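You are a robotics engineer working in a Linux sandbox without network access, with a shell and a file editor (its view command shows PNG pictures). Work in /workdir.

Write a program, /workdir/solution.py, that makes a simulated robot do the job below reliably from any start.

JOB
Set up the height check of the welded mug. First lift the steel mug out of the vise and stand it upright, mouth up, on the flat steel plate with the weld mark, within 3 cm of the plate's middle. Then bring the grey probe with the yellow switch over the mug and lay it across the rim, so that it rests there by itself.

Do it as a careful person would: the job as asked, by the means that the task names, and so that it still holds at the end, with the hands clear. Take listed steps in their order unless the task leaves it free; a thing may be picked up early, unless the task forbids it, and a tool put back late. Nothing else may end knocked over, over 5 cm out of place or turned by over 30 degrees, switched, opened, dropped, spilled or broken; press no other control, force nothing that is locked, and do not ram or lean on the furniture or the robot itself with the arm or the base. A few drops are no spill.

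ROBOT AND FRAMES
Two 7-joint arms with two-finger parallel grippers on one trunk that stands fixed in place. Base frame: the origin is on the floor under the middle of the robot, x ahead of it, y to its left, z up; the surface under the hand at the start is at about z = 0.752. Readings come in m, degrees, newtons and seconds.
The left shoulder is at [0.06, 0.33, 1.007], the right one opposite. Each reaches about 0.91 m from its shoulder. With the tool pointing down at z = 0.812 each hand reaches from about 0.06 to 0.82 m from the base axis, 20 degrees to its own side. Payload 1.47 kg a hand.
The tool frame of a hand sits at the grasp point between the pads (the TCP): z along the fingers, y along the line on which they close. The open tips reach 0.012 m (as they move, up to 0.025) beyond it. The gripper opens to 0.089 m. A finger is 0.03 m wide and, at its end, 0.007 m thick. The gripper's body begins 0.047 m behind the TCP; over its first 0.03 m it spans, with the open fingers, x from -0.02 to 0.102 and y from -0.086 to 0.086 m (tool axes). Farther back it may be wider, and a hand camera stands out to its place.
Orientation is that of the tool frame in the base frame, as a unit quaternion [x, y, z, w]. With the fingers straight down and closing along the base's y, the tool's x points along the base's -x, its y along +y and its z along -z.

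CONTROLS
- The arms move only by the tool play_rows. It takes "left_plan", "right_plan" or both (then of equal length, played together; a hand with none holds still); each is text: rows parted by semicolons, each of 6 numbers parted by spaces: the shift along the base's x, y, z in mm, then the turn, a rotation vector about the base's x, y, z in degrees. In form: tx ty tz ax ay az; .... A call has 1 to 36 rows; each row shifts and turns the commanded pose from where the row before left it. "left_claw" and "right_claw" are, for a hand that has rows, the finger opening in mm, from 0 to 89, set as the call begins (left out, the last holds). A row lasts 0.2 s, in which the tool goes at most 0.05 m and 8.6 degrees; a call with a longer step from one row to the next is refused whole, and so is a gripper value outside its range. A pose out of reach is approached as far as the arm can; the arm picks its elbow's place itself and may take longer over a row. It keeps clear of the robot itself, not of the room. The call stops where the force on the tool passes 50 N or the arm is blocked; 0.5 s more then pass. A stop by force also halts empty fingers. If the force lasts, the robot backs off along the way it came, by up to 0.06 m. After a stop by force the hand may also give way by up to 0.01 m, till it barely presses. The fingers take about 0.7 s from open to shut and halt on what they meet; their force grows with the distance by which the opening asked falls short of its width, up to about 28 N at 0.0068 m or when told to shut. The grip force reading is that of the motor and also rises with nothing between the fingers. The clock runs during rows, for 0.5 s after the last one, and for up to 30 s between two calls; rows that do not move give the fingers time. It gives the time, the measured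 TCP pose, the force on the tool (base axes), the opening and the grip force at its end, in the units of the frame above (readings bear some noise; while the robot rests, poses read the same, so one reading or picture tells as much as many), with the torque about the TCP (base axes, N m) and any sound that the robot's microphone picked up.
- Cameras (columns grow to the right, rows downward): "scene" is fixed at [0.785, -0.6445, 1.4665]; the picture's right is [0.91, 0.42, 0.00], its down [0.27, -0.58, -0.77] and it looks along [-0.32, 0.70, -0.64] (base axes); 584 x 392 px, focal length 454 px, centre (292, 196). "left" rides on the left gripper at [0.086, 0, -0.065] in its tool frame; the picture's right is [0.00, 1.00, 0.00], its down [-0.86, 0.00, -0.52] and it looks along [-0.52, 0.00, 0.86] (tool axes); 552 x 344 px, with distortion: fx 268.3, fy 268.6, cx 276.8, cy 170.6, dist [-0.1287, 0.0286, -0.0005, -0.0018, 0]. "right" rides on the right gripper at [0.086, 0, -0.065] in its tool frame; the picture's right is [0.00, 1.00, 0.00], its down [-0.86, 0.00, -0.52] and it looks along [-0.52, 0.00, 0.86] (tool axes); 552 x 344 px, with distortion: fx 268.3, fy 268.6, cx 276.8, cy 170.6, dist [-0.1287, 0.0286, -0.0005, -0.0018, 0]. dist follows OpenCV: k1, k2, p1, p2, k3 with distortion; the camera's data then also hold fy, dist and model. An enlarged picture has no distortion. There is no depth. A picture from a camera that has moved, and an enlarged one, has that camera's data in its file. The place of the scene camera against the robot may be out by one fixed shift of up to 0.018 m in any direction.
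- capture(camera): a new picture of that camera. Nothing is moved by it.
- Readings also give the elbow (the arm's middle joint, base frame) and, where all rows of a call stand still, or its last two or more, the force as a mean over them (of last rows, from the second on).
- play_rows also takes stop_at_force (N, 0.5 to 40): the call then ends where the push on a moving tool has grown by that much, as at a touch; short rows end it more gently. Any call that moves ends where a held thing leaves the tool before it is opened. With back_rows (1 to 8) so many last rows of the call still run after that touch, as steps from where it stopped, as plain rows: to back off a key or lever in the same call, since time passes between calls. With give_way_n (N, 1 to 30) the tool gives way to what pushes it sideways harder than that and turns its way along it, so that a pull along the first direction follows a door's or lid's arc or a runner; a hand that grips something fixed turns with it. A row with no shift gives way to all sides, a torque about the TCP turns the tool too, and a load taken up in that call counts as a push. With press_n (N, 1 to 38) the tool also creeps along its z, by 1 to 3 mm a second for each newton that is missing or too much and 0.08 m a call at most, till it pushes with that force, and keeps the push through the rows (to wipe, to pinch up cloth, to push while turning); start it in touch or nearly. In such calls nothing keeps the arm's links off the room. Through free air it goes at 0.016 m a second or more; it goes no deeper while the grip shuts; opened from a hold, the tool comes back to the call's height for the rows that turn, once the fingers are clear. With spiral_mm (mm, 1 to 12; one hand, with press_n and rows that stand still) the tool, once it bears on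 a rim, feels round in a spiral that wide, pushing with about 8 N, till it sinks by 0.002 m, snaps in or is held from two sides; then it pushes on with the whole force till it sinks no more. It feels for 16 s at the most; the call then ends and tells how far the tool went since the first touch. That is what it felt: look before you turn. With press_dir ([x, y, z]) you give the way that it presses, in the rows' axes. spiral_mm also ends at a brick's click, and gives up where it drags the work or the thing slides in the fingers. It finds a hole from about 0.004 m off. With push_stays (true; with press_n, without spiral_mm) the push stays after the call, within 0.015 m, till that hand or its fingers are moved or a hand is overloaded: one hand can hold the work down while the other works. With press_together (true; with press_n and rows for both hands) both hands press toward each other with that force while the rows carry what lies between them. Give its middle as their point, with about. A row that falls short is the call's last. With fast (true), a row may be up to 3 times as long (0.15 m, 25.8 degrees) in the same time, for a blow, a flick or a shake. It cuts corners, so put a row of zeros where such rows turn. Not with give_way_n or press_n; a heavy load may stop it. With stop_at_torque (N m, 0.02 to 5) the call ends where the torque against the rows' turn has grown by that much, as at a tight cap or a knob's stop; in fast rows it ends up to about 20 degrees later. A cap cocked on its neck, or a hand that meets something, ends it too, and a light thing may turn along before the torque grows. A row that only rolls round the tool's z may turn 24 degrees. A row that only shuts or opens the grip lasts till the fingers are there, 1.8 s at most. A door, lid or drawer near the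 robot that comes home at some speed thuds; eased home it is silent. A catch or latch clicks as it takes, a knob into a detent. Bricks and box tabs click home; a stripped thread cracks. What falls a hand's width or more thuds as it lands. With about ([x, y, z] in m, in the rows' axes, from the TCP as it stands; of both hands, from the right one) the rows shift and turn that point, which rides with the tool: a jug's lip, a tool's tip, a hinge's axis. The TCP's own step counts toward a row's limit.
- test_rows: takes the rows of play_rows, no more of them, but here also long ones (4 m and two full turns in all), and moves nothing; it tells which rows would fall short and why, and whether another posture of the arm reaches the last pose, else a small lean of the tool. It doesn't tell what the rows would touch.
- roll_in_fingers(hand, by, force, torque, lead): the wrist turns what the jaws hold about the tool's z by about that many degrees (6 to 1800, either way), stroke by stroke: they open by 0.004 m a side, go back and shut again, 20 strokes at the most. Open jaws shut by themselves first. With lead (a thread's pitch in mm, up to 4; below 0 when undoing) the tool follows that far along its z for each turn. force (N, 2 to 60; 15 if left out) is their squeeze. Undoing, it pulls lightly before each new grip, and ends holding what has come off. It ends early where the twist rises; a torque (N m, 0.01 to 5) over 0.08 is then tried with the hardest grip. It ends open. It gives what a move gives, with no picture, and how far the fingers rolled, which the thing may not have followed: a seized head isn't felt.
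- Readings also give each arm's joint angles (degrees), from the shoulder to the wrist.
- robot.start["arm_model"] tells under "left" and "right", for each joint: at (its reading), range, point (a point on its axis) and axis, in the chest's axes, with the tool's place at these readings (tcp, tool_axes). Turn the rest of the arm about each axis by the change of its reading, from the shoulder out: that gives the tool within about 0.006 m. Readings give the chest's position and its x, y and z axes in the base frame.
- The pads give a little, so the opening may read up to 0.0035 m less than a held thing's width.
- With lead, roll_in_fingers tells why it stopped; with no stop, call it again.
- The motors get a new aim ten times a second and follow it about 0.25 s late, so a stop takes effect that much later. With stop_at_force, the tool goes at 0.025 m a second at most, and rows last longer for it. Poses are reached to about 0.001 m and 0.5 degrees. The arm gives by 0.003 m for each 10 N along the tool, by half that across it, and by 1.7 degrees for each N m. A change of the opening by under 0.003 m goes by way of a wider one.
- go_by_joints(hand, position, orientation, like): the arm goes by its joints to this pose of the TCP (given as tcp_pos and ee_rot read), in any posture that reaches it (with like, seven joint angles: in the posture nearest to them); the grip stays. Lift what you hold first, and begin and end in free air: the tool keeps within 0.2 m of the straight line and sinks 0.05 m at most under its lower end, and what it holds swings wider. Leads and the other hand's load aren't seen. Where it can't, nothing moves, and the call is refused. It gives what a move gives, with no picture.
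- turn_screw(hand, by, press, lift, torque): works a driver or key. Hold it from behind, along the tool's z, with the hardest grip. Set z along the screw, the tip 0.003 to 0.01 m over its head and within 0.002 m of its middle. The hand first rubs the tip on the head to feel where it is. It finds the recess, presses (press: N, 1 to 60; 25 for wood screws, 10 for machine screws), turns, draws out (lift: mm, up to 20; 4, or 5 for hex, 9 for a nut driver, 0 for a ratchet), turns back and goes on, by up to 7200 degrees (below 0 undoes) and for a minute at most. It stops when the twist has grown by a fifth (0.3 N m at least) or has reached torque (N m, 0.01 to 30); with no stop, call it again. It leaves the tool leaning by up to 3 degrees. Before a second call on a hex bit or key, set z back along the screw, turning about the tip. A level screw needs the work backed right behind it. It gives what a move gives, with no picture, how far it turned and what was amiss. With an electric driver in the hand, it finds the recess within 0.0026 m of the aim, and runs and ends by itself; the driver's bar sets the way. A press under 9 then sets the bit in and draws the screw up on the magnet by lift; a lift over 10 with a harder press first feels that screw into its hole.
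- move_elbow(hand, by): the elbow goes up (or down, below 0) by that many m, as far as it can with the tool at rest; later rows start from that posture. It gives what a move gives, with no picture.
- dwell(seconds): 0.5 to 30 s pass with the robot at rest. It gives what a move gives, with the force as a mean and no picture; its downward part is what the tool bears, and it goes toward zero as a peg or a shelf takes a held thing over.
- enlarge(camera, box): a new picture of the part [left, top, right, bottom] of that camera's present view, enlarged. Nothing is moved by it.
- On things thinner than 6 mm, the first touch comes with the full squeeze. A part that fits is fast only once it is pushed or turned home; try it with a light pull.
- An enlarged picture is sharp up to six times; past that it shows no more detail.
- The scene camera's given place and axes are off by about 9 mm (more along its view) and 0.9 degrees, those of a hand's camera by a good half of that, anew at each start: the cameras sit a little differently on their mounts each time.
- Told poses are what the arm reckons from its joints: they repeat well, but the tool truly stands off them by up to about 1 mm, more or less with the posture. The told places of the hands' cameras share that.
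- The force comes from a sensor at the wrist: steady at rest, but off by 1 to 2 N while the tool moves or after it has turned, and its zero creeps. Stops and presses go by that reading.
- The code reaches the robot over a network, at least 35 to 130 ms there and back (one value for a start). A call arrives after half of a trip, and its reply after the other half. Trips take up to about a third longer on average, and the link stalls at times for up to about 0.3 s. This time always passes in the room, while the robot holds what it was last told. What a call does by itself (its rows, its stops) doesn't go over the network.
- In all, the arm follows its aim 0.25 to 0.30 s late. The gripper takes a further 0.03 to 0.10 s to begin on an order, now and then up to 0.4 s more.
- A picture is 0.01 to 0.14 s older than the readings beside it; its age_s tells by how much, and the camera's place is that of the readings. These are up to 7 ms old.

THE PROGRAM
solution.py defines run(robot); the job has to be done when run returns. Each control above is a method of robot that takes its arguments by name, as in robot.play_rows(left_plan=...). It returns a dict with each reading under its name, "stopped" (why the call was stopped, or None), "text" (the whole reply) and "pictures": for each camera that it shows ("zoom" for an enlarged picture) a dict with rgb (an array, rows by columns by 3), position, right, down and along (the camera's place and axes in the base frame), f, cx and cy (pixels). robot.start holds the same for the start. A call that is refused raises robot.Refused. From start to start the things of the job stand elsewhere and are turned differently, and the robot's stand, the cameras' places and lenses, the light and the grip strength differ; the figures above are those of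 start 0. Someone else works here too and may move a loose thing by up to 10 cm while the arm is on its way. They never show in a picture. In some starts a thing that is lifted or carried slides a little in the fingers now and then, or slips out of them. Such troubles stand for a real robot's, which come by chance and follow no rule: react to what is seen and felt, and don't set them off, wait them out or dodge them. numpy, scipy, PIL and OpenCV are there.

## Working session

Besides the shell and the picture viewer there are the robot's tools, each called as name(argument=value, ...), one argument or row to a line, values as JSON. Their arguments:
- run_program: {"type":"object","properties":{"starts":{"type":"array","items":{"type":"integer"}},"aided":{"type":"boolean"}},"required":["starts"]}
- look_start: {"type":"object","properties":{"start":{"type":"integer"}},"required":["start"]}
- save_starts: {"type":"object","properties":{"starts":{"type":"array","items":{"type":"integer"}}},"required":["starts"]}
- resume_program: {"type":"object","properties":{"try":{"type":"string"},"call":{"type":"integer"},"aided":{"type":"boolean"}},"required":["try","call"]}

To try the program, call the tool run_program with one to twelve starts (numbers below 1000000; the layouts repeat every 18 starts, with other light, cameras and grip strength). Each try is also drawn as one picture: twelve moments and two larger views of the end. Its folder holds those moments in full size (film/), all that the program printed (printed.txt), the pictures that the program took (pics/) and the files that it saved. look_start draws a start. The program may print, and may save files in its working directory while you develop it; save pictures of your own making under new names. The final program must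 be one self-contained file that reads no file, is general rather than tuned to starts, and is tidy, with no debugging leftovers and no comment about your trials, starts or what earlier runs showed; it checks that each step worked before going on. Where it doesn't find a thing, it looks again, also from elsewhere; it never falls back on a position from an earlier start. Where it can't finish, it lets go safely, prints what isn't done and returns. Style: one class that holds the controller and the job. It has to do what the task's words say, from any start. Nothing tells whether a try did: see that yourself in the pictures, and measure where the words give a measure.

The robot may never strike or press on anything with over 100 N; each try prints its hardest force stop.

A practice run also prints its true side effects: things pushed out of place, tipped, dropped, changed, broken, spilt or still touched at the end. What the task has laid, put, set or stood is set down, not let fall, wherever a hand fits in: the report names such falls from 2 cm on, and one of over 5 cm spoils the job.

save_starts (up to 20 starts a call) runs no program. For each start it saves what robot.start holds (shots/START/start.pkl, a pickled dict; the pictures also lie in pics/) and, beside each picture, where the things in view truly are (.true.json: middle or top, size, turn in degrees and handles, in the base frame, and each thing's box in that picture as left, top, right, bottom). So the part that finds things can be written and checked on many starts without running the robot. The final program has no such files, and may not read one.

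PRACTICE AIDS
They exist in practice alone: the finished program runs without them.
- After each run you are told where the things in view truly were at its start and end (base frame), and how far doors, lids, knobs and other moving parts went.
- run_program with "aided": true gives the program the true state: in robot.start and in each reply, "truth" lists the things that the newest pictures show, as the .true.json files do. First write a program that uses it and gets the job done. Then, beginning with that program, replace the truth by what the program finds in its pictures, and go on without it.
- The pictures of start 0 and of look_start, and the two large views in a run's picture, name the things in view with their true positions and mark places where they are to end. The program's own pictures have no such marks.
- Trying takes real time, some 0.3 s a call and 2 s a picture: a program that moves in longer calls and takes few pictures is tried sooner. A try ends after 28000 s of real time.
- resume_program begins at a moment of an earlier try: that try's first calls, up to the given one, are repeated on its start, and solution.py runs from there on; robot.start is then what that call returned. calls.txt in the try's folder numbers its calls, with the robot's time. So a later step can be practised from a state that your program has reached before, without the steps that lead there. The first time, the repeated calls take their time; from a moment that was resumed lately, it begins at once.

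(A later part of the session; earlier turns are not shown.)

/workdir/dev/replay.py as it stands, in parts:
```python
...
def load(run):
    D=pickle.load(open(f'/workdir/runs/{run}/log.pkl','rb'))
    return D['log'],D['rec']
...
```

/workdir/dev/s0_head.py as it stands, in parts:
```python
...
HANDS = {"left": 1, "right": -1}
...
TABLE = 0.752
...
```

run_program(
  starts=[1,3,8,11,12,13,15,17],
  aided=true,
)

```text
start 1: the program ran to its end; ended at 305 s after 310 calls; force stops 0; side effects: none; picture: runs/019_start1/film.png
truly, at the start (base frame, m): steel mug middle [0.786, -0.089, 0.856], turned 90.0 degrees; weld test plate middle [0.514, -0.061, 0.758], turned -65.0 degrees; laser height probe middle [0.746, 0.07, 0.767], turned 0.0 degrees
truly, at the end (base frame, m): steel mug middle [0.525, -0.078, 0.819], turned -59.0 degrees; weld test plate middle [0.514, -0.061, 0.758], turned -65.0 degrees; laser height probe middle [0.785, 0.035, 0.776], turned 42.0 degrees; pendant stop button middle [0.81, 0.221, 0.836], slid to 0.0 (shut 0.0, open 0.006); probe switch middle [0.741, -0.004, 0.763], turned to 0.0 degrees (shut 0.0, open 60.0); pendant enabling button middle [0.755, 0.245, 0.796], slid to -0.0 (shut 0.0, open 0.003); vise jaw middle [0.795, -0.155, 0.822], slid to 0.0 (shut -0.07, open 0.036); machine vise middle [0.795, -0.149, 0.798], turned -90.0 degrees; RUN key middle [0.738, 0.334, 0.812], slid to -0.0 (shut 0.0, open 0.002); pendant mode switch middle [0.901, 0.288, 0.826], turned to 0.0 degrees (shut 0.0, open 60.0); SPEED key middle [0.761, 0.352, 0.812], slid to -0.0 (shut 0.0, open 0.002); HOLD key middle [0.721, 0.356, 0.812], slid to -0.0 (shut 0.0, open 0.002); teach pendant middle [0.756, 0.388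, 0.785], turned -142.0 degrees; REC key middle [0.744, 0.374, 0.812], slid to -0.0 (shut 0.0, open 0.002); RESET key middle [0.784, 0.37, 0.812], slid to -0.0 (shut 0.0, open 0.002); GAS key middle [0.703, 0.379, 0.812], slid to -0.0 (shut 0.0, open 0.002)
truly, parts that move: vise jaw slides from -70 (shut) to 36 (open) mm: 0 at the start, 0 to 0 on the way, 0 at the end; probe switch turns from 0 (shut) to 60 (open) degrees: 0 at the start, 0 to 0 on the way, 0 at the end; vise screw turns from 0 (shut) to 360 (open) degrees: 0 at the start, 0 to 0 on the way, 0 at the end; pendant stop button slides from 0 (shut) to 6 (open) mm: 0 at the start, 0 to 0 on the way, 0 at the end; pendant enabling button slides from 0 (shut) to 3 (open) mm: -0 at the start, -0 to -0 on the way, -0 at the end; RUN key slides from 0 (shut) to 2 (open) mm: -0 at the start, -0 to -0 on the way, -0 at the end; pendant mode switch turns from 0 (shut) to 60 (open) degrees: 0 at the start, 0 to 0 on the way, 0 at the end; SPEED key slides from 0 (shut) to 2 (open) mm: -0 at the start, -0 to -0 on the way, -0 at the end
DROP mug 1
Setback: the mug slipped out of the fingers.
Setback: no way was found to carry the mug to its place.
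Setback: no way was found to carry the mug to its place.
Setback: no way was found to carry the mug to its place.
Setback: the probe slipped out of the fingers.
Setback: no way was found to take the next step.
Setback: no way was found to take the next step.
Setback: no way was found to take the next step.
Setback: no way was found to take the next step.
Setback: no way was found to take the next step.
Not done: lay the probe across its rim.

start 3: the program ran to its end; ended at 185 s after 162 calls; force stops 0; side effects: none; picture: runs/019_start3/film.png
truly, at the start (base frame, m): steel mug middle [0.786, -0.139, 0.856], turned 90.0 degrees; weld test plate middle [0.537, -0.081, 0.758], turned 131.0 degrees; laser height probe middle [0.745, 0.02, 0.767], turned 0.0 degrees
truly, at the end (base frame, m): steel mug middle [0.557, -0.082, 0.819], turned -6.0 degrees; weld test plate middle [0.537, -0.081, 0.758], turned 131.0 degrees; laser height probe middle [0.538, -0.081, 0.889], turned -31.0 degrees; probe switch middle [0.491, -0.052, 0.911], turned to 0.0 degrees (shut 0.0, open 60.0); vise jaw middle [0.795, -0.205, 0.822], slid to 0.0 (shut -0.07, open 0.036); machine vise middle [0.795, -0.199, 0.798], turned -90.0 degrees; pendant enabling button middle [0.755, 0.195, 0.796], slid to -0.0 (shut 0.0, open 0.003); pendant stop button middle [0.81, 0.171, 0.836], slid to 0.0 (shut 0.0, open 0.006); clear spatter guard middle [0.722, -0.369, 0.787], turned -96.0 degrees
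truly, parts that move: vise jaw slides from -70 (shut) to 36 (open) mm: 0 at the start, 0 to 0 on the way, 0 at the end; probe switch turns from 0 (shut) to 60 (open) degrees: 0 at the start, 0 to 0 on the way, 0 at the end; vise screw turns from 0 (shut) to 360 (open) degrees: 0 at the start, 0 to 0 on the way, 0 at the end; pendant stop button slides from 0 (shut) to 6 (open) mm: 0 at the start, 0 to 0 on the way, 0 at the end; pendant enabling button slides from 0 (shut) to 3 (open) mm: -0 at the start, -0 to -0 on the way, -0 at the end; RUN key slides from 0 (shut) to 2 (open) mm: -0 at the start, -0 to -0 on the way, -0 at the end; pendant mode switch turns from 0 (shut) to 60 (open) degrees: 0 at the start, 0 to 0 on the way, 0 at the end; SPEED key slides from 0 (shut) to 2 (open) mm: -0 at the start, -0 to -0 on the way, -0 at the end
DROP mug 3
Setback: the mug slipped out of the fingers.
Setback: the probe slipped out of the fingers.
The mug stands on the plate and the probe lies across its rim.

start 8: the program ran to its end; ended at 309 s after 276 calls; force stops 0; side effects: none; picture: runs/019_start8/film.png
truly, at the start (base frame, m): steel mug middle [0.736, -0.139, 0.856], turned 90.0 degrees; weld test plate middle [0.481, -0.149, 0.758], turned 161.0 degrees; laser height probe middle [0.696, 0.02, 0.767], turned 0.0 degrees; probe switch middle [0.64, 0.02, 0.789], turned to 0.0 degrees (shut 0.0, open 60.0); clear spatter guard middle [0.672, -0.369, 0.787], turned -96.0 degrees; pendant enabling button middle [0.705, 0.195, 0.796], slid to -0.0 (shut 0.0, open 0.003); HOLD key middle [0.671, 0.306, 0.812], slid to -0.0 (shut 0.0, open 0.002); RUN key middle [0.688, 0.284, 0.812], slid to -0.0 (shut 0.0, open 0.002); GAS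 key middle [0.653, 0.329, 0.812], slid to -0.0 (shut 0.0, open 0.002)
truly, at the end (base frame, m): steel mug middle [0.462, -0.151, 0.819], turned -175.0 degrees; weld test plate middle [0.481, -0.149, 0.758], turned 161.0 degrees; laser height probe middle [0.481, -0.149, 0.894], turned -31.0 degrees; probe switch middle [0.422, -0.139, 0.894], turned to 0.0 degrees (shut 0.0, open 60.0); vise jaw middle [0.745, -0.205, 0.822], slid to 0.0 (shut -0.07, open 0.036); machine vise middle [0.745, -0.199, 0.798], turned -90.0 degrees; clear spatter guard middle [0.672, -0.369, 0.787], turned -96.0 degrees; vise screw middle [0.745, -0.383, 0.821], turned to 0.0 degrees (shut 0.0, open 360.0)
truly, parts that move: probe switch turns from 0 (shut) to 60 (open) degrees: 0 at the start, 0 to 0.7 on the way, 0 at the end; pendant enabling button slides from 0 (shut) to 3 (open) mm: -0 at the start, -0 to -0 on the way, -0 at the end; HOLD key slides from 0 (shut) to 2 (open) mm: -0 at the start, -0 to -0 on the way, -0 at the end; RUN key slides from 0 (shut) to 2 (open) mm: -0 at the start, -0 to -0 on the way, -0 at the end; GAS key slides from 0 (shut) to 2 (open) mm: -0 at the start, -0 to -0 on the way, -0 at the end; vise jaw slides from -70 (shut) to 36 (open) mm: 0 at the start, 0 to 0 on the way, 0 at the end; vise screw turns from 0 (shut) to 360 (open) degrees: 0 at the start, 0 to 0 on the way, 0 at the end; pendant stop button slides from 0 (shut) to 6 (open) mm: 0 at the start, 0 to 0 on the way, 0 at the end
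DROP mug 2
Setback: the mug slipped out of the fingers.
Setback: the probe slipped out of the fingers.
Setback: the probe slipped out of the fingers.
Setback: the probe slipped out of the fingers.
The mug stands on the plate and the probe lies across its rim.

start 11: the program ran to its end; ended at 198 s after 171 calls; force stops 0; side effects: none; picture: runs/019_start11/film.png
truly, at the start (base frame, m): steel mug middle [0.786, -0.039, 0.856], turned 90.0 degrees; weld test plate middle [0.543, -0.033, 0.758], turned -106.0 degrees; laser height probe middle [0.746, 0.12, 0.767], turned 0.0 degrees
truly, at the end (base frame, m): steel mug middle [0.559, -0.046, 0.819], turned -36.0 degrees; weld test plate middle [0.543, -0.033, 0.758], turned -106.0 degrees; laser height probe middle [0.545, -0.036, 0.889], turned 15.0 degrees; probe switch middle [0.491, -0.05, 0.911], turned to 0.0 degrees (shut 0.0, open 60.0); vise jaw middle [0.795, -0.105, 0.822], slid to 0.0 (shut -0.07, open 0.036); machine vise middle [0.795, -0.099, 0.798], turned -90.0 degrees; clear spatter guard middle [0.722, -0.269, 0.787], turned -96.0 degrees; vise screw middle [0.795, -0.283, 0.821], turned to 0.0 degrees (shut 0.0, open 360.0)
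truly, parts that move: vise jaw slides from -70 (shut) to 36 (open) mm: 0 at the start, 0 to 0 on the way, 0 at the end; probe switch turns from 0 (shut) to 60 (open) degrees: 0 at the start, 0 to 0 on the way, 0 at the end; vise screw turns from 0 (shut) to 360 (open) degrees: 0 at the start, 0 to 0 on the way, 0 at the end; pendant stop button slides from 0 (shut) to 6 (open) mm: 0 at the start, 0 to 0 on the way, 0 at the end; pendant enabling button slides from 0 (shut) to 3 (open) mm: -0 at the start, -0 to -0 on the way, -0 at the end; RUN key slides from 0 (shut) to 2 (open) mm: -0 at the start, -0 to -0 on the way, -0 at the end; pendant mode switch turns from 0 (shut) to 60 (open) degrees: 0 at the start, 0 to 0 on the way, 0 at the end; SPEED key slides from 0 (shut) to 2 (open) mm: -0 at the start, -0 to -0 on the way, -0 at the end
DROP mug 3
Setback: the mug slipped out of the fingers.
The mug stands on the plate and the probe lies across its rim.

start 12: the program ran to its end; ended at 204 s after 171 calls; force stops 0; side effects: none; picture: runs/019_start12/film.png
truly, at the start (base frame, m): steel mug middle [0.786, -0.089, 0.856], turned 90.0 degrees; weld test plate middle [0.494, -0.211, 0.758], turned 134.0 degrees; laser height probe middle [0.746, 0.07, 0.767], turned 0.0 degrees
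truly, at the end (base frame, m): steel mug middle [0.491, -0.229, 0.819], turned -97.0 degrees; weld test plate middle [0.494, -0.211, 0.758], turned 134.0 degrees; laser height probe middle [0.493, -0.21, 0.889], turned -30.0 degrees; probe switch middle [0.445, -0.182, 0.911], turned to 0.0 degrees (shut 0.0, open 60.0); clear spatter guard middle [0.722, -0.319, 0.787], turned -96.0 degrees; vise jaw middle [0.795, -0.155, 0.822], slid to 0.0 (shut -0.07, open 0.036); machine vise middle [0.795, -0.149, 0.798], turned -90.0 degrees; vise screw middle [0.795, -0.333, 0.821], turned to 0.0 degrees (shut 0.0, open 360.0)
truly, parts that move: vise jaw slides from -70 (shut) to 36 (open) mm: 0 at the start, 0 to 0 on the way, 0 at the end; probe switch turns from 0 (shut) to 60 (open) degrees: 0 at the start, 0 to 0 on the way, 0 at the end; vise screw turns from 0 (shut) to 360 (open) degrees: 0 at the start, 0 to 0 on the way, 0 at the end; pendant stop button slides from 0 (shut) to 6 (open) mm: 0 at the start, 0 to 0 on the way, 0 at the end; pendant enabling button slides from 0 (shut) to 3 (open) mm: -0 at the start, -0 to -0 on the way, -0 at the end; RUN key slides from 0 (shut) to 2 (open) mm: -0 at the start, -0 to -0 on the way, -0 at the end; pendant mode switch turns from 0 (shut) to 60 (open) degrees: 0 at the start, 0 to 0 on the way, 0 at the end; SPEED key slides from 0 (shut) to 2 (open) mm: -0 at the start, -0 to -0 on the way, -0 at the end
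DROP mug 2
Setback: the mug slipped out of the fingers.
The mug stands on the plate and the probe lies across its rim.

start 13: the program ran to its end; ended at 275 s after 226 calls; force stops 0; side effects: mug was dropped, not set down; steel mug was let fall 9 cm into its place; picture: runs/019_start13/film.png
truly, at the start (base frame, m): steel mug middle [0.786, -0.039, 0.856], turned 90.0 degrees; weld test plate middle [0.487, -0.251, 0.758], turned -145.0 degrees; laser height probe middle [0.746, 0.12, 0.767], turned 0.0 degrees
truly, at the end (base frame, m): steel mug middle [0.502, -0.239, 0.819], turned 43.0 degrees; weld test plate middle [0.487, -0.251, 0.758], turned -145.0 degrees; laser height probe middle [0.488, -0.252, 0.889], turned 0.0 degrees; probe switch middle [0.432, -0.252, 0.867], turned to 0.1 degrees (shut 0.0, open 60.0); clear spatter guard middle [0.722, -0.269, 0.787], turned -96.0 degrees; vise screw middle [0.795, -0.283, 0.821], turned to 0.0 degrees (shut 0.0, open 360.0); vise jaw middle [0.795, -0.105, 0.822], slid to 0.0 (shut -0.07, open 0.036); machine vise middle [0.795, -0.099, 0.798], turned -90.0 degrees
truly, parts that move: vise jaw slides from -70 (shut) to 36 (open) mm: 0 at the start, 0 to 0 on the way, 0 at the end; probe switch turns from 0 (shut) to 60 (open) degrees: 0 at the start, 0 to 0.6 on the way, 0.1 at the end; vise screw turns from 0 (shut) to 360 (open) degrees: 0 at the start, 0 to 0 on the way, 0 at the end; pendant stop button slides from 0 (shut) to 6 (open) mm: 0 at the start, 0 to 0 on the way, 0 at the end; pendant enabling button slides from 0 (shut) to 3 (open) mm: -0 at the start, -0 to -0 on the way, -0 at the end; RUN key slides from 0 (shut) to 2 (open) mm: -0 at the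 start, -0 to -0 on the way, -0 at the end; pendant mode switch turns from 0 (shut) to 60 (open) degrees: 0 at the start, 0 to 0 on the way, 0 at the end; SPEED key slides from 0 (shut) to 2 (open) mm: -0 at the start, -0 to -0 on the way, -0 at the end
DROP mug 5
Setback: the mug slipped out of the fingers.
Setback: the probe slipped out of the fingers.
Setback: the probe slipped out of the fingers.
The mug stands on the plate and the probe lies across its rim.

start 15: the program ran to its end; ended at 348 s after 302 calls; force stops 0; side effects: none; picture: runs/019_start15/film.png
truly, at the start (base frame, m): steel mug middle [0.786, -0.039, 0.856], turned 90.0 degrees; weld test plate middle [0.471, -0.096, 0.758], turned -147.0 degrees; laser height probe middle [0.746, 0.12, 0.767], turned 0.0 degrees
truly, at the end (base frame, m): steel mug middle [0.486, -0.106, 0.819], turned -37.0 degrees; weld test plate middle [0.471, -0.096, 0.758], turned -147.0 degrees; laser height probe middle [0.469, -0.093, 0.889], turned 90.0 degrees; probe switch middle [0.469, -0.149, 0.911], turned to 0.0 degrees (shut 0.0, open 60.0); vise jaw middle [0.795, -0.105, 0.822], slid to 0.0 (shut -0.07, open 0.036); clear spatter guard middle [0.722, -0.269, 0.787], turned -96.0 degrees; machine vise middle [0.795, -0.099, 0.798], turned -90.0 degrees; vise screw middle [0.795, -0.283, 0.821], turned to 0.0 degrees (shut 0.0, open 360.0)
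truly, parts that move: vise jaw slides from -70 (shut) to 36 (open) mm: 0 at the start, 0 to 0 on the way, 0 at the end; probe switch turns from 0 (shut) to 60 (open) degrees: 0 at the start, 0 to 0 on the way, 0 at the end; vise screw turns from 0 (shut) to 360 (open) degrees: 0 at the start, 0 to 0 on the way, 0 at the end; pendant stop button slides from 0 (shut) to 6 (open) mm: 0 at the start, 0 to 0 on the way, 0 at the end; pendant enabling button slides from 0 (shut) to 3 (open) mm: -0 at the start, -0 to -0 on the way, -0 at the end; RUN key slides from 0 (shut) to 2 (open) mm: -0 at the start, -0 to -0 on the way, -0 at the end; pendant mode switch turns from 0 (shut) to 60 (open) degrees: 0 at the start, 0 to 0 on the way, 0 at the end; SPEED key slides from 0 (shut) to 2 (open) mm: -0 at the start, -0 to -0 on the way, -0 at the end
DROP mug 8
Setback: the mug slipped out of the fingers.
Setback: no way was found to carry the mug to its place.
Setback: the probe slipped out of the fingers.
Setback: the fingers missed the probe.
Setback: the probe slipped out of the fingers.
The mug stands on the plate and the probe lies across its rim.

start 17: the program ran to its end; ended at 158 s after 139 calls; force stops 0; side effects: none; picture: runs/019_start17/film.png
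truly, at the start (base frame, m): steel mug middle [0.786, -0.089, 0.856], turned 90.0 degrees; weld test plate middle [0.524, -0.222, 0.758], turned -168.0 degrees; laser height probe middle [0.746, 0.07, 0.767], turned 0.0 degrees
truly, at the end (base frame, m): steel mug middle [0.524, -0.202, 0.819], turned 89.0 degrees; weld test plate middle [0.524, -0.222, 0.758], turned -168.0 degrees; laser height probe middle [0.522, -0.224, 0.889], turned -46.0 degrees; probe switch middle [0.483, -0.184, 0.911], turned to 0.0 degrees (shut 0.0, open 60.0); clear spatter guard middle [0.722, -0.319, 0.787], turned -96.0 degrees; vise jaw middle [0.795, -0.155, 0.822], slid to 0.0 (shut -0.07, open 0.036); vise screw middle [0.795, -0.333, 0.821], turned to 0.0 degrees (shut 0.0, open 360.0); machine vise middle [0.795, -0.149, 0.798], turned -90.0 degrees
truly, parts that move: vise jaw slides from -70 (shut) to 36 (open) mm: 0 at the start, 0 to 0 on the way, 0 at the end; probe switch turns from 0 (shut) to 60 (open) degrees: 0 at the start, 0 to 0 on the way, 0 at the end; vise screw turns from 0 (shut) to 360 (open) degrees: 0 at the start, 0 to 0 on the way, 0 at the end; pendant stop button slides from 0 (shut) to 6 (open) mm: 0 at the start, 0 to 0 on the way, 0 at the end; pendant enabling button slides from 0 (shut) to 3 (open) mm: -0 at the start, -0 to -0 on the way, -0 at the end; RUN key slides from 0 (shut) to 2 (open) mm: -0 at the start, -0 to -0 on the way, -0 at the end; pendant mode switch turns from 0 (shut) to 60 (open) degrees: 0 at the start, 0 to 0 on the way, 0 at the end; SPEED key slides from 0 (shut) to 2 (open) mm: -0 at the start, -0 to -0 on the way, -0 at the end
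DROP mug 0
Setback: the mug slipped out of the fingers.
The mug stands on the plate and the probe lies across its rim.
```

```bash
cd /workdir/dev && cat > sl.py <<'E'
# every lift of a thing: grip, and where a loss came
from replay import *
import re
for run in sys.argv[1:]:
    L,rec=load(run); out=[]
    for n,(c,k,r) in enumerate(L):
        for h in HANDS:
            if k.get(h+'_claw')==0 and 0.02<r[h+'_finger_gap']<0.05:
                z0=r[h+'_tcp_pos'][2]; t0=r['clock']; s='%s g%.0f F%.0f z%.0f'%(h[0],1000*r[h+'_finger_gap'],r[h+'_grasp_force'],1000*(z0-TABLE))
                for c2,k2,r2 in L[n+1:]:
                    if h+'_claw' in k2: s+=' ok'; break
                    if c2=='play_rows' and r2[h+'_finger_gap']<0.02: s+=' LOST +%.0fmm %.1fs %s'%(1000*(r2[h+'_tcp_pos'][2]-z0),r2['clock']-t0,(re.findall('row \d+',r2['stopped'] or '') or [''])[0]); break
                out.append(s)
    print(run,' | '.join(out))
E
python sl.py $(ls ../runs | grep -E "^01[789]") 2>&1 | grep -v Warn
```

```text
  if c2=='play_rows' and r2[h+'_finger_gap']<0.02: s+=' LOST +%.0fmm %.1fs %s'%(1000*(r2[h+'_tcp_pos'][2]-z0),r2['clock']-t0,(re.findall('row \d+',r2['stopped'] or '') or [''])[0]); break
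017_start0 
017_start14 l g40 F23 z31 ok
017_start16 l g40 F28 z30 ok
017_start2 l g40 F28 z32 ok
017_start26 l g40 F20 z32 ok
017_start5 l g40 F27 z28 ok
017_start7 l g40 F28 z31 LOST +113mm 2.9s row 12
017_start9 l g40 F26 z29 ok
018_start0 l g40 F28 z32 ok | r g43 F27 z60 ok
018_start10 l g40 F28 z32 ok | l g42 F27 z43 ok | l g42 F27 z45 ok | l g40 F28 z45 ok
018_start16 l g40 F28 z32 ok | l g40 F28 z44 ok
018_start2 l g40 F28 z33 ok | r g30 F27 z50 ok
018_start4 l g40 F28 z32 ok
018_start5 l g40 F27 z28 ok | l g40 F27 z37 ok
018_start6 r g40 F28 z32 LOST +70mm 2.1s row 8 | r g40 F27 z32 ok
018_start7 l g40 F28 z32 ok | l g40 F28 z32 ok
019_start1 l g40 F28 z32 LOST +116mm 3.0s row 12
019_start11 l g40 F27 z32 ok
019_start12 l g40 F28 z32 ok
019_start13 l g40 F28 z32 LOST +109mm 2.8s row 12 | l g30 F28 z51 LOST +31mm 12.8s row 4 | r g43 F28 z40 ok
019_start15 l g40 F28 z32 LOST +114mm 2.9s row 12 | l g30 F28 z51 ok | l g40 F27 z28 LOST +83mm 2.3s row 9 | l g40 F28 z28 ok
019_start17 l g40 F28 z32 ok
019_start3 l g40 F28 z31 LOST +63mm 1.9s row 7 | l g40 F28 z31 ok
019_start8 l g40 F28 z32 LOST +105mm 2.7s row 11 | l g30 F28 z51 ok | l g40 F28 z29 LOST +74mm 2.2s row 8 | r g40 F28 z31 LOST +149mm 3.6s row 13 | r g30 F28 z50 ok
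```

```bash
cd /workdir && for s in 1 15; do echo == $s; awk '/DROP/{f=1} f' runs/019_start$s/long.txt | grep -E "FIT (held )?(mug|probe)|PLAN|LETGO|DROP|stopped|claw': 0" | awk '/FIT probe/ && !p {next} /PLAN probe/ {p=1} /FIT mug/ && p {next} {print}' | sed -e 's/stopped in.*//' | cut -c1-175 | head -42; done
```

```text
== 1
[44 66s/158] DROP 1
[47 70s/163] play right {'right_claw': 0} [0.6655, -0.0796, 0.9371] F [-0.2, -0.1, -0.4] gap 0.0 q [21, 19, 2, 111, -69, 18, 92] 
[48 71s/164] LETGO
[63 75s/185] FIT mug 3 30/0.23@0 30/0.23@0 29/0.22@0 21/0.21@2 20/0.21@2 err [-16, -5, 19] tilt 93 90
[66 75s/190] PLAN mug ('right', 'z', [-0.22, 0.45, -0.87], 'x', [-0.37, 0.78, 0.5], [11.0, 50.0, 3.0, 65.0, 28.0, 74.0, -112.0], 'turn 90', 'at', [0.0, 0.0, 52.0])
[71 88s/200] FIT mug 3 28/0.27@0 28/0.28@0 20/0.20@1 19/0.19@1 18/0.20@3 err [-19, -7, 19] tilt 92 90
[76 91s/206] FIT mug 3 27/0.26@0 27/0.26@0 26/0.27@0 21/0.24@1 20/0.23@1 err [0, 2, 1] tilt 91 90
[80 99s/214] play right {'right_claw': 0} [0.6488, -0.0441, 0.7861] F [-0.4, 0.0, 0.7] gap 0.0696 q [14, 53, 4, 72, 30, 64, -114] 
[84 101s/222] FIT held mug 3 27/0.25@0 26/0.25@0 err [0, 3, 0] tilt 90 90
[84 101s/222] LETGO
[87 110s/234] play right {'stop_at_force': 3} [0.6493, -0.0459, 0.7859] F [0.3, 0.4, -0.1] gap 0.0696 q [14, 53, 4, 72, 30, 64, -113] 
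[103 116s/256] FIT mug 3 36/0.25@0 36/0.27@1 36/0.25@0 36/0.27@1 35/0.26@1 err [-16, -4, 18] tilt 92 90
[105 116s/259] PLAN mug ('right', 'z', [-0.21, 0.46, -0.87], 'x', [-0.36, 0.79, 0.5], [11.0, 49.0, 3.0, 67.0, 28.0, 73.0, -112.0], 'turn 90', 'at', [0.0, 0.0, 52.0])
[110 125s/267] FIT mug 3 30/0.29@0 29/0.28@0 18/0.20@3 18/0.22@4 18/0.21@5 err [-17, -5, 18] tilt 91 90
[115 129s/273] FIT mug 3 29/0.28@0 28/0.28@0 28/0.28@0 23/0.25@1 22/0.25@1 err [0, 3, 2] tilt 91 90
[119 137s/280] play right {'right_claw': 0} [0.6499, -0.0436, 0.7865] F [0.3, 0.2, -0.2] gap 0.0696 q [13, 53, 6, 72, 28, 63, -112] 
[123 139s/287] FIT held mug 3 28/0.26@0 28/0.26@0 err [0, 3, -1] tilt 90 90
[123 139s/287] LETGO
[126 148s/299] play right {'stop_at_force': 3} [0.6514, -0.0441, 0.7865] F [0.3, 0.1, 0.6] gap 0.0696 q [13, 53, 6, 71, 28, 63, -112] 
[142 154s/324] FIT mug 3 36/0.25@0 36/0.25@0 36/0.25@0 34/0.26@1 34/0.26@1 err [-17, -6, 18] tilt 92 90
[144 154s/329] PLAN mug ('right', 'z', [-0.11, 0.23, -0.97], 'x', [-0.41, 0.87, 0.26], [17.0, 45.0, 4.0, 70.0, 13.0, 67.0, -101.0], 'turn 91', 'at', [0.0, 0.0, 49.0])
[149 164s/340] FIT mug 3 24/0.24@0 24/0.24@0 24/0.24@0 22/0.20@1 22/0.20@2 err [-18, -6, 18] tilt 91 90
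[154 168s/350] FIT mug 3 23/0.23@0 23/0.23@0 23/0.23@0 22/0.23@0 22/0.21@1 err [1, 1, -2] tilt 91 90
[158 176s/363] play right {'right_claw': 0} [0.6517, -0.0419, 0.7867] F [0.0, 0.3, 0.1] gap 0.0696 q [18, 50, 5, 74, 13, 58, -101] 
[162 178s/373] FIT held mug 3 24/0.26@0 23/0.26@0 err [0, 3, -2] tilt 90 90
[162 178s/373] LETGO
[165 188s/390] play right {'stop_at_force': 3} [0.6517, -0.0438, 0.7868] F [-0.2, -0.2, -2.1] gap 0.0696 q [19, 50, 4, 74, 13, 58, -100] 
[181 193s/419] FIT mug 3 33/0.25@0 33/0.25@0 32/0.24@0 32/0.24@0 30/0.23@1 err [1, 1, 0] tilt 91 90
[183 193s/424] PLAN mug ('left', 'z', [0.35, -0.76, -0.54], 'x', [0.23, -0.5, 0.84], [16.0, 22.0, -5.0, 125.0, 100.0, 45.0, -140.0], 'turn 151', 'at', [-0.0, 0.0, 54.0])
[189 211s/448] FIT mug 3 31/0.23@0 31/0.23@0 30/0.23@0 30/0.23@0 28/0.19@2 err [0, -1, 3] tilt 90 90
[194 215s/458] FIT mug 3 34/0.26@0 34/0.26@0 34/0.26@0 34/0.25@0 32/0.22@1 err [-15, -7, 20] tilt 91 90
[198 224s/467] play left {'left_claw': 0} [0.6097, 0.05, 0.7863] F [0.1, 0.2, 0.2] gap 0.0703 q [18, 34, 0, 114, 109, 40, -143] 
[202 226s/477] FIT held mug 3 30/0.25@0 30/0.25@0 err [1, 1, 2] tilt 83 82
[206 233s/496] FIT held mug 3 35/0.28@0 35/0.27@0 err [2, 0, 1] tilt 3 4
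[208 239s/512] play left {'stop_at_force': 3} [0.516, -0.06, 0.8748] F [-0.1, 0.1, -1.9] gap 0.07 q [53, 28, -7, 98, -24, 53, -84] 
[211 239s/516] FIT held mug 3 24/0.19@0 23/0.18@0 err [2, 0, 1] tilt 0 0
[216 243s/524] FIT mug 3 52/0.32@0 52/0.32@0 51/0.31@0 34/0.29@1 14/0.11@33 err [11, 16, -2] tilt 2 0
[216 243s/525] PLAN probe ('left', 'z', [0.41, 0.0, -0.91], 'x', [0.91, 0.0, 0.41], [32.0, 39.0, -11.0, 90.0, -6.0, 30.0, 30.0], 'turn 0', 'at', [8.0, -0.0, 17.0])
[222 251s/538] FIT probe 3 107/0.31@0 107/0.31@0 52/0.18@9 33/0.17@1 30/0.09@17 err [0, 0, 0] tilt 1 0
[227 256s/546] FIT probe 3 102/0.32@0 101/0.32@0 41/0.17@6 38/0.21@2 35/0.18@1 err [0, 0, 0] tilt 2 0
[231 265s/553] play left {'left_claw': 0} [0.7457, 0.0701, 0.7841] F [0.4, -0.2, -0.1] gap 0.0399 q [29, 52, -9, 80, -7, 27, 31] 
[232 268s/556] play left {} [0.7461, 0.0705, 0.9001] F [-0.2, -0.2, -0.2] gap 0.0 q [29, 41, -8, 78, -6, 40, 29] 
== 15
[45 69s/153] DROP 8
[48 72s/157] play right {'right_claw': 0} [0.4707, -0.0968, 0.9828] F [-0.2, -0.1, -0.1] gap 0.0 q [6, 21, 14, 90, 18, 96, 40] 
[49 73s/158] LETGO
[62 76s/177] FIT mug 3 19/0.24@0 19/0.23@0 18/0.23@0 18/0.24@1 17/0.23@1 err [-17, 1, 26] tilt 83 98
[63 76s/180] PLAN mug ('right', 'z', [-0.17, 0.75, -0.64], 'x', [-0.15, 0.62, 0.77], [14.0, 21.0, -5.0, 119.0, 61.0, 64.0, -135.0], 'turn 139', 'at', [0.0, 0.0, 54.0])
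[69 88s/192] FIT mug 3 38/0.26@0 37/0.26@0 31/0.23@0 30/0.23@0 30/0.23@0 err [-18, 0, 26] tilt 98 98
[74 91s/198] FIT mug 3 38/0.27@0 38/0.27@0 37/0.26@0 28/0.22@1 27/0.21@0 err [0, 1, -1] tilt 98 98
[78 99s/205] play right {'right_claw': 0} [0.4919, -0.0404, 0.801] F [0.0, 0.1, 0.1] gap 0.0695 q [18, 27, -1, 119, 67, 55, -137] 
[82 101s/212] FIT held mug 3 41/0.29@0 41/0.29@0 err [1, 1, -1] tilt 98 98
[82 101s/212] LETGO
[85 110s/225] play right {'stop_at_force': 3} [0.4915, -0.0404, 0.8009] F [0.1, 0.6, 0.2] gap 0.0695 q [19, 27, -2, 119, 67, 56, -136] 
[101 116s/247] FIT mug 3 39/0.27@0 39/0.27@0 37/0.26@0 30/0.23@0 29/0.22@0 err [1, 0, -2] tilt 98 98
[102 116s/249] PLAN mug ('left', 'z', [0.2, -0.88, -0.43], 'x', [0.09, -0.41, 0.91], [21.0, 15.0, -19.0, 145.0, 96.0, 65.0, -156.0], 'turn 127', 'at', [0.0, -0.0, 54.0])
[108 134s/265] FIT mug 3 39/0.27@0 39/0.27@0 38/0.27@0 32/0.24@1 30/0.23@1 err [-18, -1, 27] tilt 98 98
[113 136s/271] FIT mug 3 40/0.28@0 39/0.27@0 38/0.27@0 31/0.24@1 31/0.23@1 err [-18, -1, 27] tilt 98 98
[117 144s/279] play left {'left_claw': 0} [0.4664, 0.0629, 0.7866] F [0.2, -0.2, -0.1] gap 0.0692 q [26, 24, -12, 138, 110, 62, -159] 
[121 146s/287] FIT held mug 3 29/0.28@0 28/0.28@0 err [-1, -1, -2] tilt 98 98
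[125 153s/306] FIT held mug 3 46/0.34@0 46/0.34@0 err [2, 2, 1] tilt 0 1
[127 159s/320] play left {'stop_at_force': 3} [0.4696, -0.0952, 0.8727] F [0.0, -0.1, -2.1] gap 0.0692 q [61, 29, -4, 99, -38, 58, -70] 
[130 159s/326] FIT held mug 3 37/0.30@0 36/0.30@0 err [2, 2, 1] tilt 0 1
[135 163s/336] FIT mug 3 50/0.36@0 50/0.36@0 49/0.35@0 33/0.30@1 14/0.11@43 err [5, 12, 1] tilt 0 0
[135 163s/337] PLAN probe ('left', 'z', [0.41, -0.0, -0.91], 'x', [0.91, -0.01, 0.41], [29.0, 35.0, -12.0, 96.0, -3.0, 27.0, 23.0], 'turn 30', 'at', [8.0, 0.0, 17.0])
[142 172s/353] FIT probe 3 117/0.32@0 116/0.32@0 54/0.17@16 41/0.20@2 39/0.15@6 err [0, 0, -1] tilt 2 0
[147 176s/364] FIT probe 3 108/0.32@0 108/0.32@0 54/0.18@16 54/0.18@16 33/0.15@13 err [0, 1, -1] tilt 5 0
[151 185s/376] play left {'left_claw': 0} [0.7467, 0.1196, 0.7839] F [0.4, 0.0, -0.2] gap 0.0399 q [26, 49, -10, 86, -2, 24, 23] 
[152 188s/382] play left {} [0.7468, 0.1192, 0.898] F [-0.3, 0.1, 0.3] gap 0.0 q [27, 38, -11, 83, -3, 36, 22] 
[152 188s/382] LETGO
[164 192s/403] FIT probe 3 103/0.33@0 103/0.32@0 54/0.22@6 49/0.15@0 49/0.15@0 err [1, 0, -1] tilt 91 90
[169 192s/414] PLAN probe ('left', 'z', [0.5, -0.17, -0.85], 'x', [0.8, -0.27, 0.53], [16.0, 33.0, 0.0, 102.0, 5.0, 13.0, -7.0], 'turn 52', 'at', [8.0, -31.0, -0.0])
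[175 202s/426] FIT probe 3 102/0.32@0 102/0.32@0 102/0.32@0 48/0.16@0 45/0.18@7 err [2, 1, -1] tilt 86 90
[180 208s/438] FIT probe 3 100/0.32@0 100/0.32@0 95/0.31@1 49/0.16@0 48/0.16@0 err [2, 1, -1] tilt 85 90
[184 217s/450] play left {'left_claw': 0} [0.7697, 0.1271, 0.8034] F [-0.3, -0.2, -0.2] gap 0.03 q [16, 47, 1, 89, 4, 12, -7] 
[188 220s/461] FIT held probe 3 55/0.27@0 54/0.27@0 err [2, 1, 0] tilt 89 90
[192 225s/478] FIT held probe 3 50/0.34@0 50/0.34@0 err [1, 0, 0] tilt 38 39
[194 232s/488] play left {'stop_at_force': 3} [0.5302, 0.1332, 0.798] F [-0.1, 0.2, -1.8] gap 0.03 q [73, 38, -33, 116, -50, 54, 68] 
[197 232s/492] FIT held probe 3 51/0.34@0 50/0.33@1 err [0, 1, 0] tilt 38 38
[202 236s/503] FIT probe 3 86/0.34@0 85/0.33@0 49/0.20@4 38/0.15@14 37/0.15@13 err [1, 0, 0] tilt 2 0
[205 236s/512] FIT probe 3 85/0.34@0 85/0.33@0 85/0.33@0 37/0.15@13 34/0.15@13 err [1, 0, 0] tilt 2 0
[205 236s/513] PLAN probe ('left', 'z', [-0.14, 0.01, -0.99], 'x', [0.99, -0.04, -0.14], [18.0, 21.0, 3.0, 107.0, 2.0, 60.0, 17.0], 'turn 77', 'at', [8.0, 0.0, 15.0])
[212 250s/526] FIT probe 3 102/0.30@0 101/0.30@0 42/0.21@1 39/0.14@16 28/0.16@16 err [0, 0, -1] tilt 3 0
[217 254s/534] FIT probe 3 92/0.29@0 91/0.29@0 40/0.15@17 32/0.19@0 31/0.13@36 err [0, 0, -2] tilt 3 0
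[221 263s/541] play left {'left_claw': 0} [0.5248, 0.1404, 0.7825] F [-0.1, -0.3, 0.2] gap 0.0 q [18, 26, 3, 113, 2, 48, 18] 
```

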